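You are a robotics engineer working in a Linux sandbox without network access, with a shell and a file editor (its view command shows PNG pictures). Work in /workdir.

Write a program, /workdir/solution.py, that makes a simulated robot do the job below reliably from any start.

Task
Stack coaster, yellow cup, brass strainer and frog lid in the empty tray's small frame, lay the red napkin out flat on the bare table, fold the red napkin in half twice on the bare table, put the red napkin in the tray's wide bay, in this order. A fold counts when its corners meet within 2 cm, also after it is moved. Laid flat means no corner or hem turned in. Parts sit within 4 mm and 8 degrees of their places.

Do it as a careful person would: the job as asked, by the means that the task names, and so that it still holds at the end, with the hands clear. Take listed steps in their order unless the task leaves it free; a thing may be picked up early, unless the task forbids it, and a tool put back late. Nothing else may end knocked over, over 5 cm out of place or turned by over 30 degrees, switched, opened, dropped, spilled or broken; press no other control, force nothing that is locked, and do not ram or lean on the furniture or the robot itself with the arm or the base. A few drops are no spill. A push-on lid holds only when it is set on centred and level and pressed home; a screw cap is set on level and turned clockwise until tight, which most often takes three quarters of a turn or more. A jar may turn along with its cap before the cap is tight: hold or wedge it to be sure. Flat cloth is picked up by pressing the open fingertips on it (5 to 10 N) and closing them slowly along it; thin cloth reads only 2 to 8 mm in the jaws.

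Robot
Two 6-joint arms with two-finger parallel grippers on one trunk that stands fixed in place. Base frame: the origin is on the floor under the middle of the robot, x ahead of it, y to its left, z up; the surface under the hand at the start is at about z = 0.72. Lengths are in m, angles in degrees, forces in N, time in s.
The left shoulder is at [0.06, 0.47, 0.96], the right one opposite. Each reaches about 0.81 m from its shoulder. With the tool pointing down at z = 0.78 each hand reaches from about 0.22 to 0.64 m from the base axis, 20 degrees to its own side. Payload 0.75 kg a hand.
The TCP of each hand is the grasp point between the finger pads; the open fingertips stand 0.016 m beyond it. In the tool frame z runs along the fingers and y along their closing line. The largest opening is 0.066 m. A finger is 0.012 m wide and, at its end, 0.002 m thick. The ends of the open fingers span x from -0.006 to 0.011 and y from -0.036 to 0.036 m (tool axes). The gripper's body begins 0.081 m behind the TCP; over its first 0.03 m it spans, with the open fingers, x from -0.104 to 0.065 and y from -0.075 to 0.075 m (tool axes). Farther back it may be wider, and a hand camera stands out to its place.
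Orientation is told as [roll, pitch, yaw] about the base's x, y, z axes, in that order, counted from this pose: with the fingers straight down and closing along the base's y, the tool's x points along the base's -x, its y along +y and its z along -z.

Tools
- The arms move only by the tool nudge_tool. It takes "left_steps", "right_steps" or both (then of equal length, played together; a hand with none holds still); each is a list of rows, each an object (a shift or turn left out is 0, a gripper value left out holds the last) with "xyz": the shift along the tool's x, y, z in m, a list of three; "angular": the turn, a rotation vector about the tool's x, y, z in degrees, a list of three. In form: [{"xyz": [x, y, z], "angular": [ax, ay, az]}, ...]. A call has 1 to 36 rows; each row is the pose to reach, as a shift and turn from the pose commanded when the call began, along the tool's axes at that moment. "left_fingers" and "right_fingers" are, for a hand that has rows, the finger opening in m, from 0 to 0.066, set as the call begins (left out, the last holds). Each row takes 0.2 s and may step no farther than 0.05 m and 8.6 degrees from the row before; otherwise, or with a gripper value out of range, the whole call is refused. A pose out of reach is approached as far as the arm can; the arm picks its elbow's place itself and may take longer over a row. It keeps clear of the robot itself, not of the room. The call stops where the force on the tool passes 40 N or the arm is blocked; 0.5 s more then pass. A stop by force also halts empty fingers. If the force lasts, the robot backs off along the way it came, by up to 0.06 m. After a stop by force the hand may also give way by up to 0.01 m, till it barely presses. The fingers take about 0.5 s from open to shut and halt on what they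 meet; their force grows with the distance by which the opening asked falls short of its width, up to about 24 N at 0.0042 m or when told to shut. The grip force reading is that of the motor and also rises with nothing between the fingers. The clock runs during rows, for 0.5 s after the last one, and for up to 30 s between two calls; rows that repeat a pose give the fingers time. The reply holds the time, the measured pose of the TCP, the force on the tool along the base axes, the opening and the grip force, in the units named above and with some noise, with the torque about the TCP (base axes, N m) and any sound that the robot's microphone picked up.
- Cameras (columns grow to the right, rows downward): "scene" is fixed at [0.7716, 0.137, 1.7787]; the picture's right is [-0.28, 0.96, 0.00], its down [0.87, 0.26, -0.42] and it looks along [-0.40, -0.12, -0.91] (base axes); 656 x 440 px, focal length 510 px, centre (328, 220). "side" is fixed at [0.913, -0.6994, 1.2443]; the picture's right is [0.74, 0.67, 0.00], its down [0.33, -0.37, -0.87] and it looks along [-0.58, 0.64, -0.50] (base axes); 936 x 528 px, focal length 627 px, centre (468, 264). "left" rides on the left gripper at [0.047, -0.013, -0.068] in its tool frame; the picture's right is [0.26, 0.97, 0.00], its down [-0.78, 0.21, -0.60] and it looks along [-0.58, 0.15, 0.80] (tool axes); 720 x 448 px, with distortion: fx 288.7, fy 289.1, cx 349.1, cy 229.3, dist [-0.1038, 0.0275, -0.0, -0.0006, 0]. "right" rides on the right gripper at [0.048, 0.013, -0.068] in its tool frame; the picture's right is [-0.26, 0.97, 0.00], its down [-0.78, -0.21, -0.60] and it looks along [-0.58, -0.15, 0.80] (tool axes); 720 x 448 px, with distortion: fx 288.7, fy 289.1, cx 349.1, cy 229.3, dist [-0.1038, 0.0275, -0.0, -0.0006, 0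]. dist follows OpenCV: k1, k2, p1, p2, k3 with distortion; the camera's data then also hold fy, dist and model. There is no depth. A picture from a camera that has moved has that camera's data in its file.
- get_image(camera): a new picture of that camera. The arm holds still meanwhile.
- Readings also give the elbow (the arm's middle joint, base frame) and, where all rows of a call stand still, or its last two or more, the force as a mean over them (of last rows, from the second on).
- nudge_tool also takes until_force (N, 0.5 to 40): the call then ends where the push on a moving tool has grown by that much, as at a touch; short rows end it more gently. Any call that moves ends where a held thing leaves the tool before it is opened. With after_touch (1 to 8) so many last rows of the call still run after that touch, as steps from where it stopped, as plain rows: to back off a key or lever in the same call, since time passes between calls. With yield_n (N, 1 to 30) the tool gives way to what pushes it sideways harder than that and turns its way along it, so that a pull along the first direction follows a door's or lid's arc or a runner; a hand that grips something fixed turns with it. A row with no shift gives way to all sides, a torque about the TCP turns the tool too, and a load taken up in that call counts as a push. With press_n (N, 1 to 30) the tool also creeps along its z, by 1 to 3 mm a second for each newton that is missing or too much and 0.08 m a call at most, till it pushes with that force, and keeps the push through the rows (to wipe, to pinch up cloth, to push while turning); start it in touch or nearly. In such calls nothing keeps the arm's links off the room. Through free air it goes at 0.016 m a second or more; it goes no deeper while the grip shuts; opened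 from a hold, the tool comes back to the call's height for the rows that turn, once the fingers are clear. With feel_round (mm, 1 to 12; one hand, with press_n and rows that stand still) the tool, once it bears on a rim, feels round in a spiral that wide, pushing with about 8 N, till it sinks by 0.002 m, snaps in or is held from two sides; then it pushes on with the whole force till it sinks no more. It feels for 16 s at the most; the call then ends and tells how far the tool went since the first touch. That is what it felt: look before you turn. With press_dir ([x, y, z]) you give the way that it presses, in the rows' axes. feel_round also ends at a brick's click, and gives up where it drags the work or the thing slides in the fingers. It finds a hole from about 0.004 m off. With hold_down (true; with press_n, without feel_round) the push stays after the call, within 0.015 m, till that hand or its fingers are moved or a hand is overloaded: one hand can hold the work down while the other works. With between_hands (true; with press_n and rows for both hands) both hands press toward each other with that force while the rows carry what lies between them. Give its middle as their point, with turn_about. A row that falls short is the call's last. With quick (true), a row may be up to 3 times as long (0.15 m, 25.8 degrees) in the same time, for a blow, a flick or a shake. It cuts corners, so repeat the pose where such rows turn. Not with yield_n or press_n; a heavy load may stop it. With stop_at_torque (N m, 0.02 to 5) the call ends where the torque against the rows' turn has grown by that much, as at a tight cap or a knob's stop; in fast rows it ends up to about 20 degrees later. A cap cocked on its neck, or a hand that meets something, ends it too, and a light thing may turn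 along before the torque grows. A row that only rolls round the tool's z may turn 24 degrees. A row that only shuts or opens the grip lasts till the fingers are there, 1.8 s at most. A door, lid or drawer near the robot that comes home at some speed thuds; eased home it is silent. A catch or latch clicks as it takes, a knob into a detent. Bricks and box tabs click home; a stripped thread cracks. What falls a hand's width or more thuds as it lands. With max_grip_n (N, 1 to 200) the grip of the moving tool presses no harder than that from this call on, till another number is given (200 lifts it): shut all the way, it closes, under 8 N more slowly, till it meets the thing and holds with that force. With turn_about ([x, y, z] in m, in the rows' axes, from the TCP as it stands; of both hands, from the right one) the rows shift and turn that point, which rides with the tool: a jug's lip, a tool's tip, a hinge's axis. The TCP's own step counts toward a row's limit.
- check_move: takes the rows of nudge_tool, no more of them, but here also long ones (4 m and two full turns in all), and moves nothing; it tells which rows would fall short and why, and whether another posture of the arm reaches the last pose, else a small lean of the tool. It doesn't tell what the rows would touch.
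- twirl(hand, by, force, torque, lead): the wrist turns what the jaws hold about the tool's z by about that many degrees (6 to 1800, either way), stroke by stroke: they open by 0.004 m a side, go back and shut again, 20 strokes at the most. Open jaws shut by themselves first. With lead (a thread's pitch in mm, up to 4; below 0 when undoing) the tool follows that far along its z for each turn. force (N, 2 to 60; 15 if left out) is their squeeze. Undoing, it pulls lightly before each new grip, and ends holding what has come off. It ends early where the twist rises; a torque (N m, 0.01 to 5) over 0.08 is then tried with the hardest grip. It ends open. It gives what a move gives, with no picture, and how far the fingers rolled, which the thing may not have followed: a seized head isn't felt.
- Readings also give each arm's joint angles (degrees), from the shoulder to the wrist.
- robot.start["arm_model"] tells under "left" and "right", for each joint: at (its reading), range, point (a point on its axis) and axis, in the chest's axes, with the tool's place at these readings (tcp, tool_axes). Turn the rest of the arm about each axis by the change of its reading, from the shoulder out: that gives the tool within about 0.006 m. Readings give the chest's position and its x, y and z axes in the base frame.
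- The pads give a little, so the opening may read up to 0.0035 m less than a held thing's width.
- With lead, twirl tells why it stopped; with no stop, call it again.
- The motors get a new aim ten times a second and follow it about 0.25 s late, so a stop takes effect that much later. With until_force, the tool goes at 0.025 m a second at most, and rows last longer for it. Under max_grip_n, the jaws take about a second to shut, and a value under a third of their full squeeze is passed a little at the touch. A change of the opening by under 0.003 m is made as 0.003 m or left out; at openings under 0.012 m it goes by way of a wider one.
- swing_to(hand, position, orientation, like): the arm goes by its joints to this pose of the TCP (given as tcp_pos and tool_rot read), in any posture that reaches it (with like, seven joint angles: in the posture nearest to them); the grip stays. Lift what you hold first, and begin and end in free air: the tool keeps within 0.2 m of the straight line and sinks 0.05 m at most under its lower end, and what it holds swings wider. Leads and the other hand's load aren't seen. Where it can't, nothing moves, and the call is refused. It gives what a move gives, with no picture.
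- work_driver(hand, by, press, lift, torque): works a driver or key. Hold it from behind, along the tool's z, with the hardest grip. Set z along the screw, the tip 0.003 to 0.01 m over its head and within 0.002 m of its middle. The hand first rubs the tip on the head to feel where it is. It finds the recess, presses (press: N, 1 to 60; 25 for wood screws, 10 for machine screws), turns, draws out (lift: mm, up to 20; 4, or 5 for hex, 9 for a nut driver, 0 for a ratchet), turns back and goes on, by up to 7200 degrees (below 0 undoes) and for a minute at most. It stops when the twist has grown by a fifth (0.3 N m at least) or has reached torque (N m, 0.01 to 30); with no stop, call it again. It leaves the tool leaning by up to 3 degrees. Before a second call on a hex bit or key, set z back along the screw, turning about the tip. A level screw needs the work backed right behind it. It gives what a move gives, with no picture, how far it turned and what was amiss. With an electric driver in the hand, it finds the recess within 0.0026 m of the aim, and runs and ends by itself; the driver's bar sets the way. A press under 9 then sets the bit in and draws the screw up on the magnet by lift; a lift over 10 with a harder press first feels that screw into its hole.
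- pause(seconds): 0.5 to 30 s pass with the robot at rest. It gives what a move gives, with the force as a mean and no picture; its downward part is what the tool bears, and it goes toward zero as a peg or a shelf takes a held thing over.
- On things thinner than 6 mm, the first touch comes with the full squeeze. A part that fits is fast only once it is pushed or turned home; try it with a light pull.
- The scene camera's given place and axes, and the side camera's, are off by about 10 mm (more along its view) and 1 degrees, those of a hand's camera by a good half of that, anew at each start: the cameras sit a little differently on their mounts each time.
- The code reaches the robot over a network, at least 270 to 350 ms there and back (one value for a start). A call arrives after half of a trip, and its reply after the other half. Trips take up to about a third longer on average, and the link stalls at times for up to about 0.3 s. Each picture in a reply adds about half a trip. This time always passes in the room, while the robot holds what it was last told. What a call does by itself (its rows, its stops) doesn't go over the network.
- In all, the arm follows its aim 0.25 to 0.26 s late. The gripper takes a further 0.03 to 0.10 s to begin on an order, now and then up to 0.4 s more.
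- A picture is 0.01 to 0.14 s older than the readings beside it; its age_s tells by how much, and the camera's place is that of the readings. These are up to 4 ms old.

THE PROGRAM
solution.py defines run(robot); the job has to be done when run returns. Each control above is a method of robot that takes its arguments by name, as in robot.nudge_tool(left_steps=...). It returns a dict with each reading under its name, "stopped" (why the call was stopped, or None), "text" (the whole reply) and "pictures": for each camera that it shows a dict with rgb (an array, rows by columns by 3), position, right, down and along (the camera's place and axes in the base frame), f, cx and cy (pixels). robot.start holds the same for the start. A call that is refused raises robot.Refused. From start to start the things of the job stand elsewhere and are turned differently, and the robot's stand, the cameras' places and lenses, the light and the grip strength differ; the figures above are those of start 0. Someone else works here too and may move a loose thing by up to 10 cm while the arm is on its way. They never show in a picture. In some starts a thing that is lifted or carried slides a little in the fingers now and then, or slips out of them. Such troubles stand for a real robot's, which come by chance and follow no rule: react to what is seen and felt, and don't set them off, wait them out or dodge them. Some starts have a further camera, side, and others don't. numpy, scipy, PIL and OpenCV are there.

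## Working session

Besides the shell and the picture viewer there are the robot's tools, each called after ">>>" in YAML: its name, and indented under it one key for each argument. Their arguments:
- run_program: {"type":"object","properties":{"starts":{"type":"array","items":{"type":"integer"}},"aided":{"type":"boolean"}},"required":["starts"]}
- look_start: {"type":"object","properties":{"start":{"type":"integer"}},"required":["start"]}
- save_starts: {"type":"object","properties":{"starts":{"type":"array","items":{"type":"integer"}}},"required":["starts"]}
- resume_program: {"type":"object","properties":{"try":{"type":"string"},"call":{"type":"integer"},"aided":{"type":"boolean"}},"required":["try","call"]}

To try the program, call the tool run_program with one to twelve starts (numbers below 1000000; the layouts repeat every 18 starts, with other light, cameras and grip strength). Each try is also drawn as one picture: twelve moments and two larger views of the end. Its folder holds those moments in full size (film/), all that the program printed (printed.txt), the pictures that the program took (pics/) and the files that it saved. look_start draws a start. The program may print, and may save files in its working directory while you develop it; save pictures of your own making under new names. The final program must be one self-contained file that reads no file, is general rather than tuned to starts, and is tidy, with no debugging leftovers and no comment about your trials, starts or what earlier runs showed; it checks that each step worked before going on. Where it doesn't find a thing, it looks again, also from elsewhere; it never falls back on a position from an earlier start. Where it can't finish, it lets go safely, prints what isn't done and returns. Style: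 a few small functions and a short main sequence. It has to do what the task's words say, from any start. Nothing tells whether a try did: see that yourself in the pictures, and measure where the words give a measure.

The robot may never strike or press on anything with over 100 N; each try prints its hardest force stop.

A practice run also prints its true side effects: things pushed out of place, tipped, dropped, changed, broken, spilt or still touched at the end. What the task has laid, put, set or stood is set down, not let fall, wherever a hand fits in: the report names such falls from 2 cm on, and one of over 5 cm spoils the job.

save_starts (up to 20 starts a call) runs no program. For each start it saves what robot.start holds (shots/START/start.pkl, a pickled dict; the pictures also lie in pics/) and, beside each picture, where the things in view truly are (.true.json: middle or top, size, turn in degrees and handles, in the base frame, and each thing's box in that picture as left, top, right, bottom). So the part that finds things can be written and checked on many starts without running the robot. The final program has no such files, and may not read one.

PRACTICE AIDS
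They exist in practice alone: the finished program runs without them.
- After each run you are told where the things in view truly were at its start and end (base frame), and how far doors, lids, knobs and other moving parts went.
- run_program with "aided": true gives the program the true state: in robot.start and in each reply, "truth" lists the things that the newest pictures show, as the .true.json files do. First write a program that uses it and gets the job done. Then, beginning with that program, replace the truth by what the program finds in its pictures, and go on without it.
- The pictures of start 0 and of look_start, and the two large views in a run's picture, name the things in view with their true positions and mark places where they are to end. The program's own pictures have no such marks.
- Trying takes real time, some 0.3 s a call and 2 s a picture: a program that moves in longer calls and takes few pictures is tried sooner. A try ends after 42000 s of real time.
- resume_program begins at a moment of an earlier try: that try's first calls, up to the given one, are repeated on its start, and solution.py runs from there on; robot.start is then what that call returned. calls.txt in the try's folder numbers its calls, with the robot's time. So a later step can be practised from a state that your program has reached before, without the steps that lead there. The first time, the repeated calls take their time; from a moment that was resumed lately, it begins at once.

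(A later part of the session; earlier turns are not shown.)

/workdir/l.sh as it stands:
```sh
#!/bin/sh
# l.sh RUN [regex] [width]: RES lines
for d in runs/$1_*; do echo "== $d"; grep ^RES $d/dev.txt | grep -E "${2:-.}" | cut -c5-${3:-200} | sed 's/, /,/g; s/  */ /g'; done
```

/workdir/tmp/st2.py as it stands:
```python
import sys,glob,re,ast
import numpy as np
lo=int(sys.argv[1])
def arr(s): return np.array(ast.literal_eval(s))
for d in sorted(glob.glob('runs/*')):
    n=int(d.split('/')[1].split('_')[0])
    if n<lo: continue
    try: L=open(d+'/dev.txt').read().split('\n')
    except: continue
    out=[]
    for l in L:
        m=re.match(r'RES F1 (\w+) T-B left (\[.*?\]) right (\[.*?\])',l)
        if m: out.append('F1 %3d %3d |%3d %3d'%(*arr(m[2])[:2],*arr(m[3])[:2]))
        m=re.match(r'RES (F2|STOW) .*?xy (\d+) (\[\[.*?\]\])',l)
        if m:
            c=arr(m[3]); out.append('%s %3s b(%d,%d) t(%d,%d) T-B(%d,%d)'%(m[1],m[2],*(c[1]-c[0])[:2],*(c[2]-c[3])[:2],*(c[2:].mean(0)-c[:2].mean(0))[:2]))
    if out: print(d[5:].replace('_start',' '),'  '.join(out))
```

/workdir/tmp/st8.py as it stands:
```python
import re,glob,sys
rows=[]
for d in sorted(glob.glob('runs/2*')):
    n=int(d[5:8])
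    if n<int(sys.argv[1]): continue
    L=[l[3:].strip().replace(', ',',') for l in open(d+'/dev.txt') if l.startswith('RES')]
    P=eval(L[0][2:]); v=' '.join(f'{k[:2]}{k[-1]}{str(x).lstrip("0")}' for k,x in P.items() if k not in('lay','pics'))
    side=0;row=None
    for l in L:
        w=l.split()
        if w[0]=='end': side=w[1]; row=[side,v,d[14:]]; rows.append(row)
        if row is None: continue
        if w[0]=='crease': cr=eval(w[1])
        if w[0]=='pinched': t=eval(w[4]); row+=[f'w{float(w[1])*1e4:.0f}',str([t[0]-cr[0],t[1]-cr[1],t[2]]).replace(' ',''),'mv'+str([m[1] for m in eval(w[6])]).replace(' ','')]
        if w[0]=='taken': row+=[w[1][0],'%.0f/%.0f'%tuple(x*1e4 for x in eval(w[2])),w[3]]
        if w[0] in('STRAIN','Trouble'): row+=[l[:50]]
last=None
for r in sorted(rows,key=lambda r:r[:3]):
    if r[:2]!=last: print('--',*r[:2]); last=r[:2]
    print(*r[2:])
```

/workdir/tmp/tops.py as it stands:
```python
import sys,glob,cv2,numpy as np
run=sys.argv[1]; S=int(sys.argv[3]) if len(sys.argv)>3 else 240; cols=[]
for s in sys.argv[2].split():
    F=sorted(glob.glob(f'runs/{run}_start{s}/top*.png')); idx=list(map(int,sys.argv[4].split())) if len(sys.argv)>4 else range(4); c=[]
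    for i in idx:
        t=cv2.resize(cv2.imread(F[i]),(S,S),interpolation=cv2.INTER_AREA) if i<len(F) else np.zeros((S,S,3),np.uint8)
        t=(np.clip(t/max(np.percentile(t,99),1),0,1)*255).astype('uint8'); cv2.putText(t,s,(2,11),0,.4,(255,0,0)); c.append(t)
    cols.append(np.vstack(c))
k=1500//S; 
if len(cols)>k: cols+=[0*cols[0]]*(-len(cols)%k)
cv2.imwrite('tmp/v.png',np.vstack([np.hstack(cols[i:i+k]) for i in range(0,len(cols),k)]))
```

>>> run_program:
  starts: [248,261,287,279,280,289,290,291,292,293,294,296]
  aided: true

```text
start 248: the program ran to its end; ended at 717 s after 385 calls; force stops 0; side effects: none; picture: runs/225_start248/film.png
truly, at the start (base frame, m): wooden coaster middle [0.545, 0.385, 0.728], turned -138.0 degrees; yellow guest cup middle [0.568, 0.152, 0.745], turned 175.0 degrees; brass strainer middle [0.452, 0.167, 0.736], turned -127.0 degrees; frog lid middle [0.362, 0.115, 0.737], turned -78.0 degrees; red napkin middle [0.384, -0.202, 0.738], its own corners [[0.315, -0.122, 0.749], [0.299, -0.259, 0.748], [0.456, -0.283, 0.725], [0.464, -0.133, 0.73]], 31% lying open; bare table top [0.493, 0.14, 0.72], turned -90.0 degrees; tray's wide bay top [0.385, 0.464, 0.726], turned -90.0 degrees; guest tray middle [0.385, 0.42, 0.728], turned -90.0 degrees; bamboo dish middle [0.387, -0.203, 0.731], turned -94.0 degrees; spare wooden slat middle [0.692, 0.485, 0.886], turned -90.0 degrees; white tea cup middle [0.702, 0.558, 0.872], turned 145.0 degrees; purple-banded tea cup middle [0.665, 0.635, 0.876], turned 171.0 degrees; two-frog rock figurine middle [0.781, 0.522, 0.823], turned -90.0 degrees
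truly, at the end (base frame, m): wooden coaster middle [0.384, 0.325, 0.734], turned -90.0 degrees; yellow guest cup middle [0.384, 0.324, 0.765], turned 143.0 degrees; brass strainer middle [0.385, 0.325, 0.784], turned -120.0 degrees; frog lid middle [0.384, 0.324, 0.811], turned -32.0 degrees; red napkin middle [0.397, 0.468, 0.732], its own corners [[0.469, 0.536, 0.727], [0.455, 0.544, 0.73], [0.46, 0.526, 0.732], [0.46, 0.53, 0.731]], 26% lying open; bare table top [0.493, 0.14, 0.72], turned -90.0 degrees; tray's wide bay top [0.385, 0.464, 0.726], turned -90.0 degrees; bamboo dish middle [0.387, -0.203, 0.731], turned -94.0 degrees; guest tray middle [0.385, 0.42, 0.728], turned -90.0 degrees
truly, parts that move: tea scale tare button slides from 0 (shut) to 2 (open) mm: -0 at the start, -0 to -0 on the way, -0 at the end

start 261: the program ran to its end; ended at 944 s after 529 calls; force stops 0; side effects: none; picture: runs/225_start261/film.png
truly, at the start (base frame, m): wooden coaster middle [0.688, 0.188, 0.728], turned -2.0 degrees; yellow guest cup middle [0.61, -0.067, 0.745], turned -25.0 degrees; brass strainer middle [0.486, -0.085, 0.736], turned -78.0 degrees; frog lid middle [0.357, -0.051, 0.737], turned 148.0 degrees; red napkin middle [0.455, -0.385, 0.738], its own corners [[0.392, -0.301, 0.749], [0.366, -0.436, 0.748], [0.521, -0.471, 0.725], [0.539, -0.322, 0.73]], 32% lying open; bare table top [0.493, -0.06, 0.72], turned -90.0 degrees; tray's wide bay top [0.385, 0.264, 0.726], turned -90.0 degrees; guest tray middle [0.385, 0.22, 0.728], turned -90.0 degrees; bamboo dish middle [0.458, -0.387, 0.731], turned -98.0 degrees; spare wooden slat middle [0.691, 0.285, 0.886], turned -90.0 degrees; box lid middle [0.62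, -0.63, 0.806], turned -85.0 degrees; white tea cup middle [0.702, 0.358, 0.872], turned 145.0 degrees; gift box middle [0.62, -0.63, 0.768], turned -85.0 degrees; purple-banded tea cup middle [0.665, 0.435, 0.876], turned 171.0 degrees; white-rimmed tasting cup middle [0.795, 0.053, 0.754], turned -160.0 degrees
truly, at the end (base frame, m): wooden coaster middle [0.384, 0.124, 0.734], turned 90.0 degrees; yellow guest cup middle [0.385, 0.124, 0.765], turned 10.0 degrees; brass strainer middle [0.386, 0.125, 0.784], turned -107.0 degrees; frog lid middle [0.385, 0.126, 0.811], turned 122.0 degrees; red napkin middle [0.412, 0.245, 0.74], its own corners [[0.412, 0.245, 0.727], [0.45, 0.197, 0.741], [0.441, 0.229, 0.749], [0.45, 0.231, 0.771]], 20% lying open; bare table top [0.493, -0.06, 0.72], turned -90.0 degrees; tray's wide bay top [0.385, 0.263, 0.726], turned -90.0 degrees; guest tray middle [0.385, 0.219, 0.728], turned -90.0 degrees; bamboo dish middle [0.458, -0.387, 0.731], turned -98.0 degrees
truly, parts that move: tea scale tare button slides from 0 (shut) to 2 (open) mm: -0 at the start, -0 to -0 on the way, -0 at the end

start 287: the program ran to its end; ended at 655 s after 374 calls; force stops 0; side effects: none; picture: runs/225_start287/film.png
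truly, at the start (base frame, m): wooden coaster middle [0.534, 0.303, 0.728], turned 107.0 degrees; yellow guest cup middle [0.534, 0.176, 0.745], turned 163.0 degrees; brass strainer middle [0.458, 0.067, 0.736], turned 55.0 degrees; frog lid middle [0.287, 0.162, 0.737], turned -83.0 degrees; red napkin middle [0.323, -0.311, 0.738], its own corners [[0.264, -0.223, 0.749], [0.231, -0.357, 0.748], [0.383, -0.4, 0.725], [0.41, -0.252, 0.73]], 31% lying open; bare table top [0.443, 0.09, 0.72], turned -90.0 degrees; tray's wide bay top [0.335, 0.414, 0.726], turned -90.0 degrees; bamboo dish middle [0.326, -0.312, 0.731], turned -102.0 degrees; guest tray middle [0.335, 0.37, 0.728], turned -90.0 degrees; spare wooden slat middle [0.641, 0.435, 0.886], turned -90.0 degrees; box lid middle [0.57, -0.48, 0.806], turned -85.0 degrees; tea serving jug middle [0.763, -0.219, 0.764], turned -130.0 degrees; gift box middle [0.57, -0.48, 0.768], turned -85.0 degrees; black tasting cup middle [0.774, -0.08, 0.756], turned 125.0 degrees; moss-glazed tasting cup middle [0.749, 0.019, 0.754], turned 150.0 degrees
truly, at the end (base frame, m): wooden coaster middle [0.335, 0.271, 0.734], turned 90.0 degrees; yellow guest cup middle [0.334, 0.272, 0.765], turned 157.0 degrees; brass strainer middle [0.335, 0.273, 0.784], turned 68.0 degrees; frog lid middle [0.336, 0.274, 0.811], turned -36.0 degrees; red napkin middle [0.347, 0.409, 0.73], its own corners [[0.408, 0.492, 0.728], [0.407, 0.484, 0.727], [0.402, 0.472, 0.735], [0.403, 0.481, 0.729]], 26% lying open; bare table top [0.443, 0.09, 0.72], turned -90.0 degrees; tray's wide bay top [0.335, 0.411, 0.726], turned -90.0 degrees; bamboo dish middle [0.326, -0.312, 0.731], turned -102.0 degrees; guest tray middle [0.335,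 0.367, 0.728], turned -90.0 degrees
truly, parts that move: tea scale tare button slides from 0 (shut) to 2 (open) mm: -0 at the start, -0 to -0 on the way, -0 at the end

start 279: the program ran to its end; ended at 814 s after 448 calls; force stops 0; side effects: none; picture: runs/225_start279/film.png
truly, at the start (base frame, m): wooden coaster middle [0.688, 0.188, 0.728], turned -2.0 degrees; yellow guest cup middle [0.61, -0.067, 0.745], turned -25.0 degrees; brass strainer middle [0.486, -0.085, 0.736], turned -78.0 degrees; frog lid middle [0.357, -0.051, 0.737], turned 148.0 degrees; red napkin middle [0.455, -0.385, 0.738], its own corners [[0.391, -0.301, 0.749], [0.366, -0.436, 0.748], [0.521, -0.471, 0.725], [0.539, -0.322, 0.73]], 32% lying open; bare table top [0.493, -0.06, 0.72], turned -90.0 degrees; tray's wide bay top [0.385, 0.264, 0.726], turned -90.0 degrees; bamboo dish middle [0.458, -0.387, 0.731], turned -98.0 degrees; guest tray middle [0.385, 0.22, 0.728], turned -90.0 degrees; box lid middle [0.62, -0.63, 0.806], turned -85.0 degrees
truly, at the end (base frame, m): wooden coaster middle [0.384, 0.124, 0.734], turned 90.0 degrees; yellow guest cup middle [0.384, 0.123, 0.765], turned 10.0 degrees; brass strainer middle [0.385, 0.122, 0.784], turned -90.0 degrees; frog lid middle [0.384, 0.123, 0.811], turned 133.0 degrees; red napkin middle [0.401, 0.261, 0.732], its own corners [[0.463, 0.332, 0.73], [0.465, 0.32, 0.729], [0.468, 0.319, 0.734], [0.476, 0.293, 0.738]], 26% lying open; bare table top [0.493, -0.06, 0.72], turned -90.0 degrees; tray's wide bay top [0.385, 0.264, 0.726], turned -90.0 degrees; guest tray middle [0.385, 0.22, 0.728], turned -90.0 degrees; bamboo dish middle [0.458, -0.387, 0.731], turned -98.0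 degrees
truly, parts that move: tea scale tare button slides from 0 (shut) to 2 (open) mm: -0 at the start, -0 to -0 on the way, -0 at the end

start 280: the program ran to its end; ended at 816 s after 440 calls; force stops 0; side effects: none; picture: runs/225_start280/film.png
truly, at the start (base frame, m): wooden coaster middle [0.609, 0.159, 0.728], turned -112.0 degrees; yellow guest cup middle [0.548, 0.054, 0.745], turned -56.0 degrees; brass strainer middle [0.45, -0.07, 0.736], turned -137.0 degrees; frog lid middle [0.358, -0.062, 0.737], turned 112.0 degrees; red napkin middle [0.438, -0.402, 0.738], its own corners [[0.39, -0.308, 0.749], [0.342, -0.437, 0.748], [0.489, -0.497, 0.725], [0.532, -0.353, 0.73]], 31% lying open; bare table top [0.493, -0.06, 0.72], turned -90.0 degrees; tray's wide bay top [0.385, 0.264, 0.726], turned -90.0 degrees; bamboo dish middle [0.441, -0.404, 0.731], turned -108.0 degrees; guest tray middle [0.385, 0.22, 0.728], turned -90.0 degrees; spare wooden slat middle [0.691, 0.285, 0.886], turned -90.0 degrees; box lid middle [0.62, -0.63, 0.806], turned -85.0 degrees
truly, at the end (base frame, m): wooden coaster middle [0.386, 0.125, 0.734], turned -90.0 degrees; yellow guest cup middle [0.386, 0.126, 0.765], turned -91.0 degrees; brass strainer middle [0.387, 0.126, 0.784], turned -169.0 degrees; frog lid middle [0.386, 0.126, 0.811], turned 125.0 degrees; red napkin middle [0.36, 0.231, 0.744], its own corners [[0.335, 0.095, 0.727], [0.328, 0.251, 0.728], [0.428, 0.312, 0.727], [0.346, 0.243, 0.726]], 26% lying open; bare table top [0.493, -0.06, 0.72], turned -90.0 degrees; tray's wide bay top [0.385, 0.263, 0.726], turned -90.0 degrees; guest tray middle [0.385, 0.219, 0.728], turned -90.0 degrees; bamboo dish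 middle [0.441, -0.404, 0.731], turned -108.0 degrees

start 289: the program ran to its end; ended at 1007 s after 580 calls; force stops 0; side effects: none; picture: runs/225_start289/film.png
truly, at the start (base frame, m): wooden coaster middle [0.575, 0.3, 0.728], turned -81.0 degrees; yellow guest cup middle [0.564, 0.192, 0.745], turned -87.0 degrees; brass strainer middle [0.48, 0.098, 0.736], turned -136.0 degrees; frog lid middle [0.374, 0.106, 0.737], turned -177.0 degrees; red napkin middle [0.407, -0.265, 0.738], its own corners [[0.317, -0.209, 0.749], [0.343, -0.345, 0.748], [0.499, -0.321, 0.725], [0.462, -0.175, 0.73]], 31% lying open; bare table top [0.493, 0.04, 0.72], turned -90.0 degrees; tray's wide bay top [0.385, 0.364, 0.726], turned -90.0 degrees; guest tray middle [0.385, 0.32, 0.728], turned -90.0 degrees; bamboo dish middle [0.41, -0.265, 0.731], turned -77.0 degrees; spare wooden slat middle [0.692, 0.385, 0.886], turned -90.0 degrees; white tea cup middle [0.702, 0.458, 0.872], turned 145.0 degrees
truly, at the end (base frame, m): wooden coaster middle [0.387, 0.218, 0.738], turned 83.0 degrees; yellow guest cup middle [0.377, 0.22, 0.772], turned -94.0 degrees; brass strainer middle [0.381, 0.222, 0.79], turned -70.0 degrees; frog lid middle [0.387, 0.224, 0.816], turned -76.0 degrees; red napkin middle [0.399, 0.363, 0.733], its own corners [[0.47, 0.426, 0.728], [0.456, 0.435, 0.727], [0.459, 0.432, 0.732], [0.459, 0.425, 0.729]], 25% lying open; bare table top [0.493, 0.04, 0.72], turned -90.0 degrees; tray's wide bay top [0.385, 0.363, 0.726], turned -90.0 degrees; guest tray middle [0.385, 0.319, 0.728], turned -90.0 degrees; bamboo dish middle [0.41, -0.265, 0.731], turned -77.0 degrees

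start 290: the program ran to its end; ended at 859 s after 455 calls; force stops 0; side effects: none; picture: runs/225_start290/film.png
truly, at the start (base frame, m): wooden coaster middle [0.743, 0.305, 0.728], turned 52.0 degrees; yellow guest cup middle [0.667, 0.168, 0.745], turned 4.0 degrees; brass strainer middle [0.491, 0.064, 0.736], turned -88.0 degrees; frog lid middle [0.484, 0.175, 0.737], turned -159.0 degrees; red napkin middle [0.527, -0.272, 0.738], its own corners [[0.443, -0.208, 0.749], [0.455, -0.345, 0.748], [0.613, -0.337, 0.725], [0.591, -0.188, 0.73]], 31% lying open; bare table top [0.593, 0.09, 0.72], turned -90.0 degrees; tray's wide bay top [0.485, 0.414, 0.726], turned -90.0 degrees; bamboo dish middle [0.53, -0.273, 0.731], turned -83.0 degrees
truly, at the end (base frame, m): wooden coaster middle [0.486, 0.275, 0.734], turned 90.0 degrees; yellow guest cup middle [0.486, 0.275, 0.765], turned -33.0 degrees; brass strainer middle [0.486, 0.276, 0.784], turned -70.0 degrees; frog lid middle [0.487, 0.277, 0.811], turned 161.0 degrees; red napkin middle [0.485, 0.408, 0.74], its own corners [[0.559, 0.479, 0.728], [0.459, 0.393, 0.729], [0.574, 0.414, 0.743], [0.522, 0.462, 0.728]], 28% lying open; bare table top [0.593, 0.09, 0.72], turned -90.0 degrees; tray's wide bay top [0.485, 0.414, 0.726], turned -90.0 degrees; guest tray middle [0.485, 0.37, 0.728], turned -90.0 degrees

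start 291: the program ran to its end; ended at 801 s after 431 calls; force stops 0; side effects: none; picture: runs/225_start291/film.png
truly, at the start (base frame, m): wooden coaster middle [0.629, 0.334, 0.728], turned -34.0 degrees; yellow guest cup middle [0.627, 0.224, 0.745], turned -83.0 degrees; brass strainer middle [0.566, 0.04, 0.736], turned 46.0 degrees; frog lid middle [0.452, 0.105, 0.737], turned -124.0 degrees; red napkin middle [0.468, -0.21, 0.738], its own corners [[0.384, -0.147, 0.749], [0.396, -0.284, 0.748], [0.555, -0.275, 0.725], [0.531, -0.126, 0.73]], 31% lying open; bare table top [0.543, 0.09, 0.72], turned -90.0 degrees; tray's wide bay top [0.435, 0.414, 0.726], turned -90.0 degrees; bamboo dish middle [0.471, -0.211, 0.731], turned -82.0 degrees; purple-banded tea cup middle [0.715, 0.585, 0.876], turned 171.0 degrees
truly, at the end (base frame, m): wooden coaster middle [0.433, 0.275, 0.734], turned 90.0 degrees; yellow guest cup middle [0.434, 0.274, 0.765], turned -110.0 degrees; brass strainer middle [0.434, 0.275, 0.784], turned 98.0 degrees; frog lid middle [0.434, 0.275, 0.811], turned -89.0 degrees; red napkin middle [0.458, 0.416, 0.737], its own corners [[0.509, 0.461, 0.728], [0.507, 0.461, 0.727], [0.502, 0.432, 0.727], [0.52, 0.456, 0.727]], 27% lying open; bare table top [0.543, 0.09, 0.72], turned -90.0 degrees; tray's wide bay top [0.435, 0.414, 0.726], turned -90.0 degrees; guest tray middle [0.434, 0.37, 0.728], turned -90.0 degrees; bamboo dish middle [0.471, -0.211, 0.731], turned -82.0 degrees
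truly, parts that move: tea scale tare button slides from 0 (shut) to 2 (open) mm: -0 at the start, -0 to -0 on the way, -0 at the end

start 292: the program ran to its end; ended at 717 s after 405 calls; force stops 0; side effects: none; picture: runs/225_start292/film.png
truly, at the start (base frame, m): wooden coaster middle [0.579, 0.25, 0.728], turned 118.0 degrees; yellow guest cup middle [0.596, 0.135, 0.745], turned -98.0 degrees; brass strainer middle [0.511, 0.093, 0.736], turned 33.0 degrees; frog lid middle [0.367, -0.012, 0.737], turned 26.0 degrees; red napkin middle [0.424, -0.328, 0.738], its own corners [[0.364, -0.242, 0.749], [0.333, -0.376, 0.748], [0.486, -0.417, 0.725], [0.511, -0.268, 0.73]], 31% lying open; bare table top [0.493, 0.04, 0.72], turned -90.0 degrees; tray's wide bay top [0.385, 0.364, 0.726], turned -90.0 degrees; guest tray middle [0.385, 0.32, 0.728], turned -90.0 degrees; bamboo dish middle [0.427, -0.33, 0.731], turned -101.0 degrees; spare wooden slat middle [0.691, 0.385, 0.886], turned -90.0 degrees
truly, at the end (base frame, m): wooden coaster middle [0.384, 0.224, 0.734], turned 90.0 degrees; yellow guest cup middle [0.385, 0.224, 0.765], turned -137.0 degrees; brass strainer middle [0.385, 0.224, 0.784], turned 37.0 degrees; frog lid middle [0.385, 0.223, 0.811], turned 77.0 degrees; red napkin middle [0.396, 0.354, 0.733], its own corners [[0.451, 0.451, 0.727], [0.452, 0.377, 0.726], [0.463, 0.419, 0.733], [0.463, 0.418, 0.728]], 28% lying open; bare table top [0.493, 0.04, 0.72], turned -90.0 degrees; tray's wide bay top [0.385, 0.364, 0.726], turned -90.0 degrees; guest tray middle [0.385, 0.32, 0.728], turned -90.0 degrees; bamboo dish middle [0.427, -0.33, 0.731], turned -101.0 degrees
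truly, parts that move: tea scale tare button slides from 0 (shut) to 2 (open) mm: -0 at the start, -0 to -0 on the way, -0 at the end

start 293: the program ran to its end; ended at 843 s after 479 calls; force stops 0; side effects: none; picture: runs/225_start293/film.png
truly, at the start (base frame, m): wooden coaster middle [0.535, 0.364, 0.728], turned 7.0 degrees; yellow guest cup middle [0.655, 0.22, 0.745], turned 102.0 degrees; brass strainer middle [0.438, 0.171, 0.736], turned 28.0 degrees; frog lid middle [0.332, 0.219, 0.737], turned -62.0 degrees; red napkin middle [0.416, -0.261, 0.738], its own corners [[0.35, -0.178, 0.749], [0.328, -0.314, 0.748], [0.483, -0.345, 0.725], [0.498, -0.195, 0.73]], 31% lying open; bare table top [0.493, 0.14, 0.72], turned -90.0 degrees; tray's wide bay top [0.385, 0.464, 0.726], turned -90.0 degrees; guest tray middle [0.385, 0.42, 0.728], turned -90.0 degrees; bamboo dish middle [0.419, -0.262, 0.731], turned -97.0 degrees; spare wooden slat middle [0.691, 0.485, 0.886], turned -90.0 degrees
truly, at the end (base frame, m): wooden coaster middle [0.384, 0.326, 0.734], turned 91.0 degrees; yellow guest cup middle [0.385, 0.326, 0.765], turned 53.0 degrees; brass strainer middle [0.384, 0.325, 0.784], turned 68.0 degrees; frog lid middle [0.385, 0.325, 0.811], turned -13.0 degrees; red napkin middle [0.394, 0.435, 0.741], its own corners [[0.427, 0.479, 0.727], [0.471, 0.444, 0.727], [0.447, 0.533, 0.73], [0.453, 0.522, 0.727]], 27% lying open; bare table top [0.493, 0.14, 0.72], turned -90.0 degrees; tray's wide bay top [0.385, 0.464, 0.726], turned -90.0 degrees; bamboo dish middle [0.419, -0.262, 0.731], turned -97.0 degrees; guest tray middle [0.385, 0.42, 0.728], turned -90.0 degrees
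truly, parts that move: tea scale tare button slides from 0 (shut) to 2 (open) mm: -0 at the start, -0 to -0 on the way, -0 at the end

start 294: the program ran to its end; ended at 985 s after 583 calls; force stops 0; side effects: none; picture: runs/225_start294/film.png
truly, at the start (base frame, m): wooden coaster middle [0.521, 0.301, 0.728], turned -104.0 degrees; yellow guest cup middle [0.517, 0.064, 0.745], turned 151.0 degrees; brass strainer middle [0.365, 0.107, 0.736], turned -150.0 degrees; frog lid middle [0.296, 0.016, 0.737], turned 139.0 degrees; red napkin middle [0.418, -0.284, 0.738], its own corners [[0.331, -0.224, 0.749], [0.35, -0.361, 0.748], [0.507, -0.345, 0.725], [0.477, -0.197, 0.73]], 31% lying open; bare table top [0.443, 0.04, 0.72], turned -90.0 degrees; tray's wide bay top [0.335, 0.364, 0.726], turned -90.0 degrees; bamboo dish middle [0.421, -0.285, 0.731], turned -80.0 degrees; guest tray middle [0.335, 0.32, 0.728], turned -90.0 degrees; spare wooden slat middle [0.642, 0.385, 0.886], turned -90.0 degrees; box lid middle [0.57, -0.53, 0.806], turned -85.0 degrees
truly, at the end (base frame, m): wooden coaster middle [0.337, 0.223, 0.734], turned -90.0 degrees; yellow guest cup middle [0.338, 0.223, 0.765], turned 125.0 degrees; brass strainer middle [0.337, 0.222, 0.784], turned -149.0 degrees; frog lid middle [0.337, 0.223, 0.811], turned 120.0 degrees; red napkin middle [0.342, 0.347, 0.737], its own corners [[0.303, 0.345, 0.727], [0.332, 0.337, 0.726], [0.382, 0.443, 0.738], [0.411, 0.417, 0.726]], 31% lying open; bare table top [0.443, 0.04, 0.72], turned -90.0 degrees; tray's wide bay top [0.335, 0.362, 0.726], turned -90.0 degrees; guest tray middle [0.335, 0.318, 0.728], turned -90.0 degrees; bamboo dish middle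 [0.42, -0.287, 0.731], turned -80.0 degrees
truly, parts that move: tea scale tare button slides from 0 (shut) to 2 (open) mm: -0 at the start, -0 to -0 on the way, -0 at the end

start 296: the program ran to its end; ended at 764 s after 407 calls; force stops 0; side effects: none; picture: runs/225_start296/film.png
truly, at the start (base frame, m): wooden coaster middle [0.657, 0.248, 0.728], turned 128.0 degrees; yellow guest cup middle [0.572, 0.064, 0.745], turned -68.0 degrees; brass strainer middle [0.431, 0.086, 0.736], turned 15.0 degrees; frog lid middle [0.372, -0.037, 0.737], turned 28.0 degrees; red napkin middle [0.461, -0.353, 0.738], its own corners [[0.388, -0.277, 0.749], [0.378, -0.414, 0.748], [0.536, -0.43, 0.725], [0.537, -0.28, 0.73]], 31% lying open; bare table top [0.493, 0.04, 0.72], turned -90.0 degrees; tray's wide bay top [0.385, 0.364, 0.726], turned -90.0 degrees; bamboo dish middle [0.464, -0.354, 0.731], turned -92.0 degrees; guest tray middle [0.385, 0.32, 0.728], turned -90.0 degrees; spare wooden slat middle [0.691, 0.385, 0.886], turned -90.0 degrees; box lid middle [0.62, -0.53, 0.806], turned -85.0 degrees; gift box middle [0.62, -0.53, 0.768], turned -85.0 degrees; white-rimmed tasting cup middle [0.795, 0.153, 0.754], turned -160.0 degrees
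truly, at the end (base frame, m): wooden coaster middle [0.384, 0.226, 0.734], turned -90.0 degrees; yellow guest cup middle [0.385, 0.288, 0.757], turned 154.0 degrees; red napkin middle [0.405, 0.36, 0.749], its own corners [[0.438, 0.255, 0.728], [0.428, 0.245, 0.737], [0.456, 0.423, 0.727], [0.461, 0.437, 0.727]], 30% lying open; bare table top [0.493, 0.04, 0.72], turned -90.0 degrees; tray's wide bay top [0.385, 0.364, 0.726], turned -90.0 degrees; guest tray middle [0.385, 0.32, 0.728], turned -90.0 degrees; bamboo dish middle [0.464, -0.354, 0.731], turned -92.0 degrees
truly, parts that move: tea scale tare button slides from 0 (shut) to 2 (open) mm: -0 at the start, -0 to -0 on the way, -0 at the end
```

```bash
cd /workdir; python3 tmp/st2.py 225 | cut -c1-250; python3 tmp/st8.py 225 | cut -c1-170; ./l.sh 225 'stroked|laid|final|Trouble' 150
```

```text
225 248 F1   8   8 |  7  13  F2  15 b(9,7) t(-8,8) T-B(3,-7)  STOW  18 b(14,-8) t(0,4) T-B(-2,-12)
225 261 F1  11  35 | 13  14  F2  81 b(0,32) t(1,-22) T-B(4,-54)  STOW  61 b(-38,47) t(9,2) T-B(14,9)
225 279 F1  10   6 | 10  10  F2  23 b(8,8) t(-6,-4) T-B(16,-12)  STOW  41 b(-2,12) t(8,-26) T-B(8,-20)
225 280 F1 -12  -7 |-21   8  F2  53 b(-8,-7) t(-46,5) T-B(-26,-1)  STOW 236 b(7,-156) t(-82,-69) T-B(55,104)
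225 287 F1   7  12 |  3   7  F2  16 b(6,11) t(-12,11) T-B(-2,-1)  STOW  20 b(1,8) t(1,9) T-B(-5,-11)
225 289 F1   4  20 |  2  20  F2  17 b(8,13) t(-7,-1) T-B(8,-9)  STOW  16 b(14,-10) t(0,-8) T-B(-4,-2)
225 290 F1 107  -7 |  1 -21  F2 107 b(94,3) t(-20,36) T-B(46,-14)  STOW 131 b(100,86) t(-51,48) T-B(39,2)
225 291 F1   7  12 |  7  13  F2  25 b(9,1) t(-22,2) T-B(9,-4)  STOW  30 b(2,0) t(18,25) T-B(3,-17)
225 292 F1   2  44 | 12  25  F2  53 b(2,53) t(-7,2) T-B(-3,5)  STOW  74 b(-1,74) t(0,-1) T-B(11,4)
225 293 F1   3   2 |-14  20  F2  14 b(1,0) t(-14,-1) T-B(0,-11)  STOW  92 b(-44,34) t(7,-10) T-B(1,66)
225 294 F1  15   7 | -1  22  F2  25 b(18,7) t(2,-16) T-B(10,6)  STOW 129 b(-29,8) t(29,-26) T-B(79,89)
225 296 F1   8   7 |  6  11  F2  19 b(6,7) t(-4,6) T-B(10,9)  STOW 194 b(10,10) t(5,14) T-B(25,180)
-- -1 
248 w23 [39,-13,7] mv[1,0,1,5] T 25/25 [[-33,15,-24],[-37,3,-37],[-33,-3,-31],[-32,-7,-28]]
261 w17 [42,-14,17] mv[0,0,0,0] F 655/17 [[3,-16,87],[-3,0,54],[6,-64,109],[6,-44,103]]
261 w17 [48,-14,18] mv[0,0,0,0] F 658/17 [[3,-18,91],[-3,-2,58],[6,-66,113],[5,-46,107]]
261 w12 [50,-11,20] mv[0,0,1,2] T 17/12 [[-19,36,-7],[-24,49,-43],[3,-39,49],[-9,-13,40]] Trouble the napkin has come unfolded
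279 w25 [37,-17,9] mv[1,2,3,12] T 27/22 [[-34,-2,-11],[-36,-5,-22],[-47,-1,8],[-45,-9,-15]]
280 w61 [44,-15,4] mv[-2,-4,8,7] T 17/26 [[-27,53,-9],[-24,41,-13],[20,24,10],[-25,0,-32]]
280 w23 [38,-11,6] mv[8,7,6,23] T 17/20 [[-27,50,-16],[-24,36,-18],[18,26,10],[-15,-2,-25]]
280 w20 [40,-12,7] mv[7,6,7,15] T 17/20 [[-29,41,-22],[-26,29,-22],[20,4,-2],[-11,1,-3]] Trouble the napkin has come unfolded
287 w21 [35,-14,9] mv[-2,-2,-6,3] T 24/21 [[-35,7,-26],[-37,3,-37],[-31,3,-36],[-30,-4,-27]]
289 w18 [42,-13,6] mv[3,3,6,15] F 658/18 [[12,7,81],[5,18,73],[7,7,80],[9,11,73]]
289 w25 [37,-15,6] mv[2,1,2,5] T 25/25 [[-33,9,-18],[-37,1,-30],[-26,-4,-34],[-31,-6,-41]]
290 w23 [41,-13,4] mv[10,9,6,6] T 23/23 [[91,66,-31],[-31,24,-21],[-72,6,17],[-63,-26,50]] Trouble the napkin has come unfolded
291 w17 [42,-9,6] mv[1,2,7,8] F 660/17 [[23,25,69],[15,25,69],[27,47,59],[6,36,64]]
291 w20 [38,-14,8] mv[1,2,-1,4] T 51/20 [[-22,6,-7],[-23,7,-9],[-51,27,-2],[-92,-4,31]]
292 w26 [37,-14,7] mv[4,11,6,13] T 22/26 [[-20,16,13],[-42,7,-32],[-41,-1,-7],[-42,-8,-15]]
293 w18 [43,-8,5] mv[-1,0,3,18] F 660/18 [[3,11,79],[3,10,76],[14,3,82],[16,9,73]]
293 w26 [37,-14,8] mv[4,3,7,9] T 18/18 [[-22,55,-30],[-22,51,-34],[-10,2,-22],[-16,4,-43]]
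293 w18 [37,-14,10] mv[3,4,10,16] T 18/18 [[-22,52,-30],[-22,49,-35],[-15,4,-29],[-23,3,-36]]
294 w20 [40,-13,10] mv[2,1,2,0] T 17/17 [[5,44,-16],[-14,43,-22],[-33,15,-17],[-23,0,-47]]
294 w76 [38,-13,8] mv[1,1,4,6] T 17/73 [[13,41,-11],[-6,42,-19],[-33,10,-16],[-18,-1,-48]]
294 w20 [38,-12,9] mv[-1,-1,5,16] T 20/20 [[15,36,-6],[-4,38,-10],[-30,7,-7],[-11,1,-54]] Trouble the napkin has come unfolded
296 w22 [42,-14,5] mv[0,0,0,0] T 76/22 [[-23,7,-17],[-27,10,-23],[-62,19,8],[-65,4,15]] Trouble the napkin has come unfolded
-- 1 
248 w21 [24,-13,7] mv[0,-1] T 21/17 [[-23,-1,-29],[-24,-6,-30]]
261 w14 [58,-12,9] mv[-3,-8] T 17/20 [[-27,7,-30],[-25,-2,-4]]
279 w18 [42,-12,13] mv[7,0] T 18/18 [[-32,8,-25],[-31,-7,-30]]
280 w20 [25,-15,14] mv[14,-4] T 17/17 [[13,4,-42],[-24,-4,-44]]
287 w18 [18,-13,8] mv[4,2] T 18/18 [[-26,7,-35],[-29,-4,-39]]
289 w20 [17,-15,8] mv[-3,-5] T 18/18 [[-31,4,-22],[-34,-13,-31]]
290 w23 [21,-7,8] mv[12,11] T 23/20 [[-21,7,-30],[-27,2,-7]]
291 w20 [17,-21,8] mv[9,5] T 20/17 [[-10,5,-43],[-24,-3,-41]]
292 w22 [19,-11,6] mv[0,-3] T 19/19 [[-26,1,-8],[-24,-9,-22]]
293 w21 [20,-15,10] mv[1,1] T 21/18 [[-17,6,-5],[-26,-7,-32]]
294 w20 [15,-12,15] mv[8,0] T 20/20 [[-23,1,-23],[-24,-12,-30]]
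296 w22 [17,-11,5] mv[2,-4] T 22/18 [[-23,5,-30],[-23,-7,-34]]
== runs/225_start248
final [([-1,-1,0],0),([-1,-2,0],0),([0,-1,0],0),([-1,-2,1],0)]
laid [1,2,3,0] [264,264,271,273] [369,389] [1,10,1,1] (0.91,0.732)
state laid 234
== runs/225_start261
final [([-1,-1,0],0),([0,-1,0],0),([1,0,0],0),([0,1,1],0)]
laid [1,2,3,0] [266,245,273,271] [355,389] [4,7,2,3] (0.94,0.732)
state laid 312
 stroked left [-24,23,7] [-16,4,5] [4,5,7,2]
Trouble the napkin has come unfolded
== runs/225_start279
final [([-1,-2,0],0),([-1,-3,0],0),([0,-4,0],0),([-1,-3,1],0)]
laid [1,2,3,0] [264,265,272,274] [375,384] [1,8,5,7] (0.95,0.732)
state laid 260
== runs/225_start280
final [([1,0,0],0),([1,1,0],0),([2,1,0],0),([1,1,1],0)]
laid [1,2,3,0] [256,270,271,272] [369,386] [1,8,3,6] (0.95,0.736)
state laid 183
Trouble the napkin has come unfolded
== runs/225_start287
final [([0,-2,0],0),([-1,-1,0],0),([0,0,0],0),([1,1,1],0)]
laid [1,2,3,0] [272,265,268,275] [374,390] [8,8,4,3] (0.94,0.731)
state laid 223
== runs/225_start289
final [([2,-7,0],5),([-8,-5,1],10),([-4,-3,1],10),([2,-1,1],10)]
laid [1,2,3,0] [273,264,269,271] [371,391] [12,7,5,4] (0.94,0.735)
state laid 369
== runs/225_start290
final [([1,-1,0],0),([1,-1,0],0),([1,0,0],0),([2,1,1],0)]
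laid [1,2,3,0] [272,265,272,274] [375,391] [10,3,6,8] (0.95,0.731)
state laid 201
Trouble the napkin has come unfolded
== runs/225_start291
final [([-1,-1,0],0),([0,-2,0],0),([0,-1,0],0),([0,-1,1],0)]
laid [1,2,3,0] [271,264,268,271] [370,389] [1,7,7,2] (0.94,0.732)
state laid 258
== runs/225_start292
final [([-1,-2,0],0),([0,-2,0],0),([0,-2,0],0),([0,-3,1],0)]
laid [1,2,3,0] [269,267,273,274] [376,390] [11,7,2,3] (0.94,0.733)
state laid 209
== runs/225_start293
final [([-1,0,0],0),([0,0,0],0),([-1,-1,0],0),([0,-1,1],0)]
laid [1,2,3,0] [266,268,262,260] [361,386] [12,5,12,4] (0.91,0.732)
state laid 264
== runs/225_start294
final [([2,-1,0],0),([3,-1,0],0),([2,-2,0],0),([2,-1,1],0)]
laid [1,2,3,0] [268,264,260,262] [355,389] [13,7,10,4] (0.94,0.736)
state laid 317
 stroked right [28,-22,9] [0,11,10] [4,13,7,10]
 stroked right [29,-23,9] [2,8,9] [4,13,7,9]
Trouble the napkin has come unfolded
== runs/225_start296
final [([-1,0,0],0),([0,0,0],0),([0,1,0],0),([0,1,1],0)]
laid [1,2,3,0] [270,270,272,269] [376,388] [2,7,14,7] (0.95,0.734)
state laid 212
Trouble the napkin has come unfolded
```

```bash
cd /workdir; python3 tmp/st4.py 224 | cut -c1-220; python3 tmp/tops.py 225 '261 280 289 290 292 293 294' 200 '0 1 2 3'
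```

```text
run | sides l r | leans | before | lands | n | width | moved | hang z | span | F1
224 282 264 262|  5  35|128 136 130 132|lr     2  0 19| -5  -7  11  -7|33 30 38 39|247|  5   5   5   8
224 281 271 269|-15  20|133 137 132 137|lr     1 18 18| 17  -8  15  -7|28 28 31 35|253|  3   9   9   8
225 296 270 272|  7   2|135 135 139 133|lr     2  0 22|  0   0  19 -10|31 28 32 35|239|  8   7   6  11
224 283 272 266| 10  15|136 134 135 130|lr     1 17 17| 19  -8  13  -7|25 22 36 42|234|  7  11   4  11
224 288 270 272|  5  15|132 137 134 138|lr     1 19 18| 11 -11  13 -12|31 26 32 35|241| 10   9   6  12
224 279 263 269| -5  15|128 135 131 138|lr     2  0 16|  1  -6  17 -10|34 37 31 32|249|  7  12   6  11
225 287 272 268|  3   8|133 139 131 137|lr     1 18 18| 13 -12  16  -9|26 24 31 33|237|  7  12   3   7
224 280 265 271|  0  15|132 133 138 132|lr     2  0 17| -1  -9  17  -9|37 39 30 29|248|  5   8  10  10
225 279 264 272|  7   1|129 134 132 140|lr     2  0 16| -6  -5  14 -13|37 34 32 32|243| 10   6  10  10
225 248 264 271|  1   1|130 133 137 134|lr     1 17 17|  9 -10  17  -9|25 23 34 35|236|  8   8   7  13
225 291 271 268|  2   1|135 135 136 132|lr     1 17 20| 16 -10  13 -10|30 28 34 35|253|  7  12   7  13
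224 285 265 268| -5  15|130 135 136 133|lrrr   1 18 18|  7 -16  18  -6|32 39 33 34|248|  2   9   9  12
224 278 266 272| 10  15|131 135 138 133|lrr    1 19 15| 15  -9  15 -12|33 27 33 38|237|  9   6   8  15
224 286 275 272| 15  15|136 138 133 139|llr    1 17 17| 13 -14  15 -12|27 27 31 30|231|  4  14   8  16
224 284 270 265| 15  15|133 137 133 131|llr    1 17 14| 13 -13  -2 -10|26 22 28 46|232| 13  14  -5  14
224 276 267 270| 15  15|131 136 137 134|lr     1 17 17| 11 -13  17  -7|29 28 30 28|233|  5  11   9  17
225 289 273 269|  4  12|137 136 136 133|lr     2 15  0| 49 -10  -4  -5|40 45 31 44|251|  4  20   2  20
225 294 268 260|  4  13|133 134 136 125|lllrr  1 17 17| 19  -6  14 -11|31 40 29 38|231| 15   7  -1  22
225 280 256 271|  6   1|123 133 139 132|lr     2  0 17|-10  -4  16 -11|36 48 30 55|232|-12  -7 -21   8
225 293 266 262|  4  12|131 135 136 125|llr    1 18 16| 13 -12  15  -7|31 36 29 44|235|  3   2 -14  20
224 287 271 258| 15  15|133 137 130 126|llr    1 18 18| 13 -12  11 -12|28 26 30 41|234|  6  13  -6  24
225 261 266 273|  4   5|133 137 132 140|lrrr   1 17 17| 21  -6  16  -9|33 33 29 27|253| 11  35  13  14
225 292 269 273|  3  11|135 134 138 134|lr     2  0 16| -6  -4  13 -26|16 43 34 39|231|  2  44  12  25
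225 290 272 272|  8  10|137 135 137 135|llr    4 23  0| 29 -28  -6  -7|114 31 28 33|227|107  -7   1 -21
```

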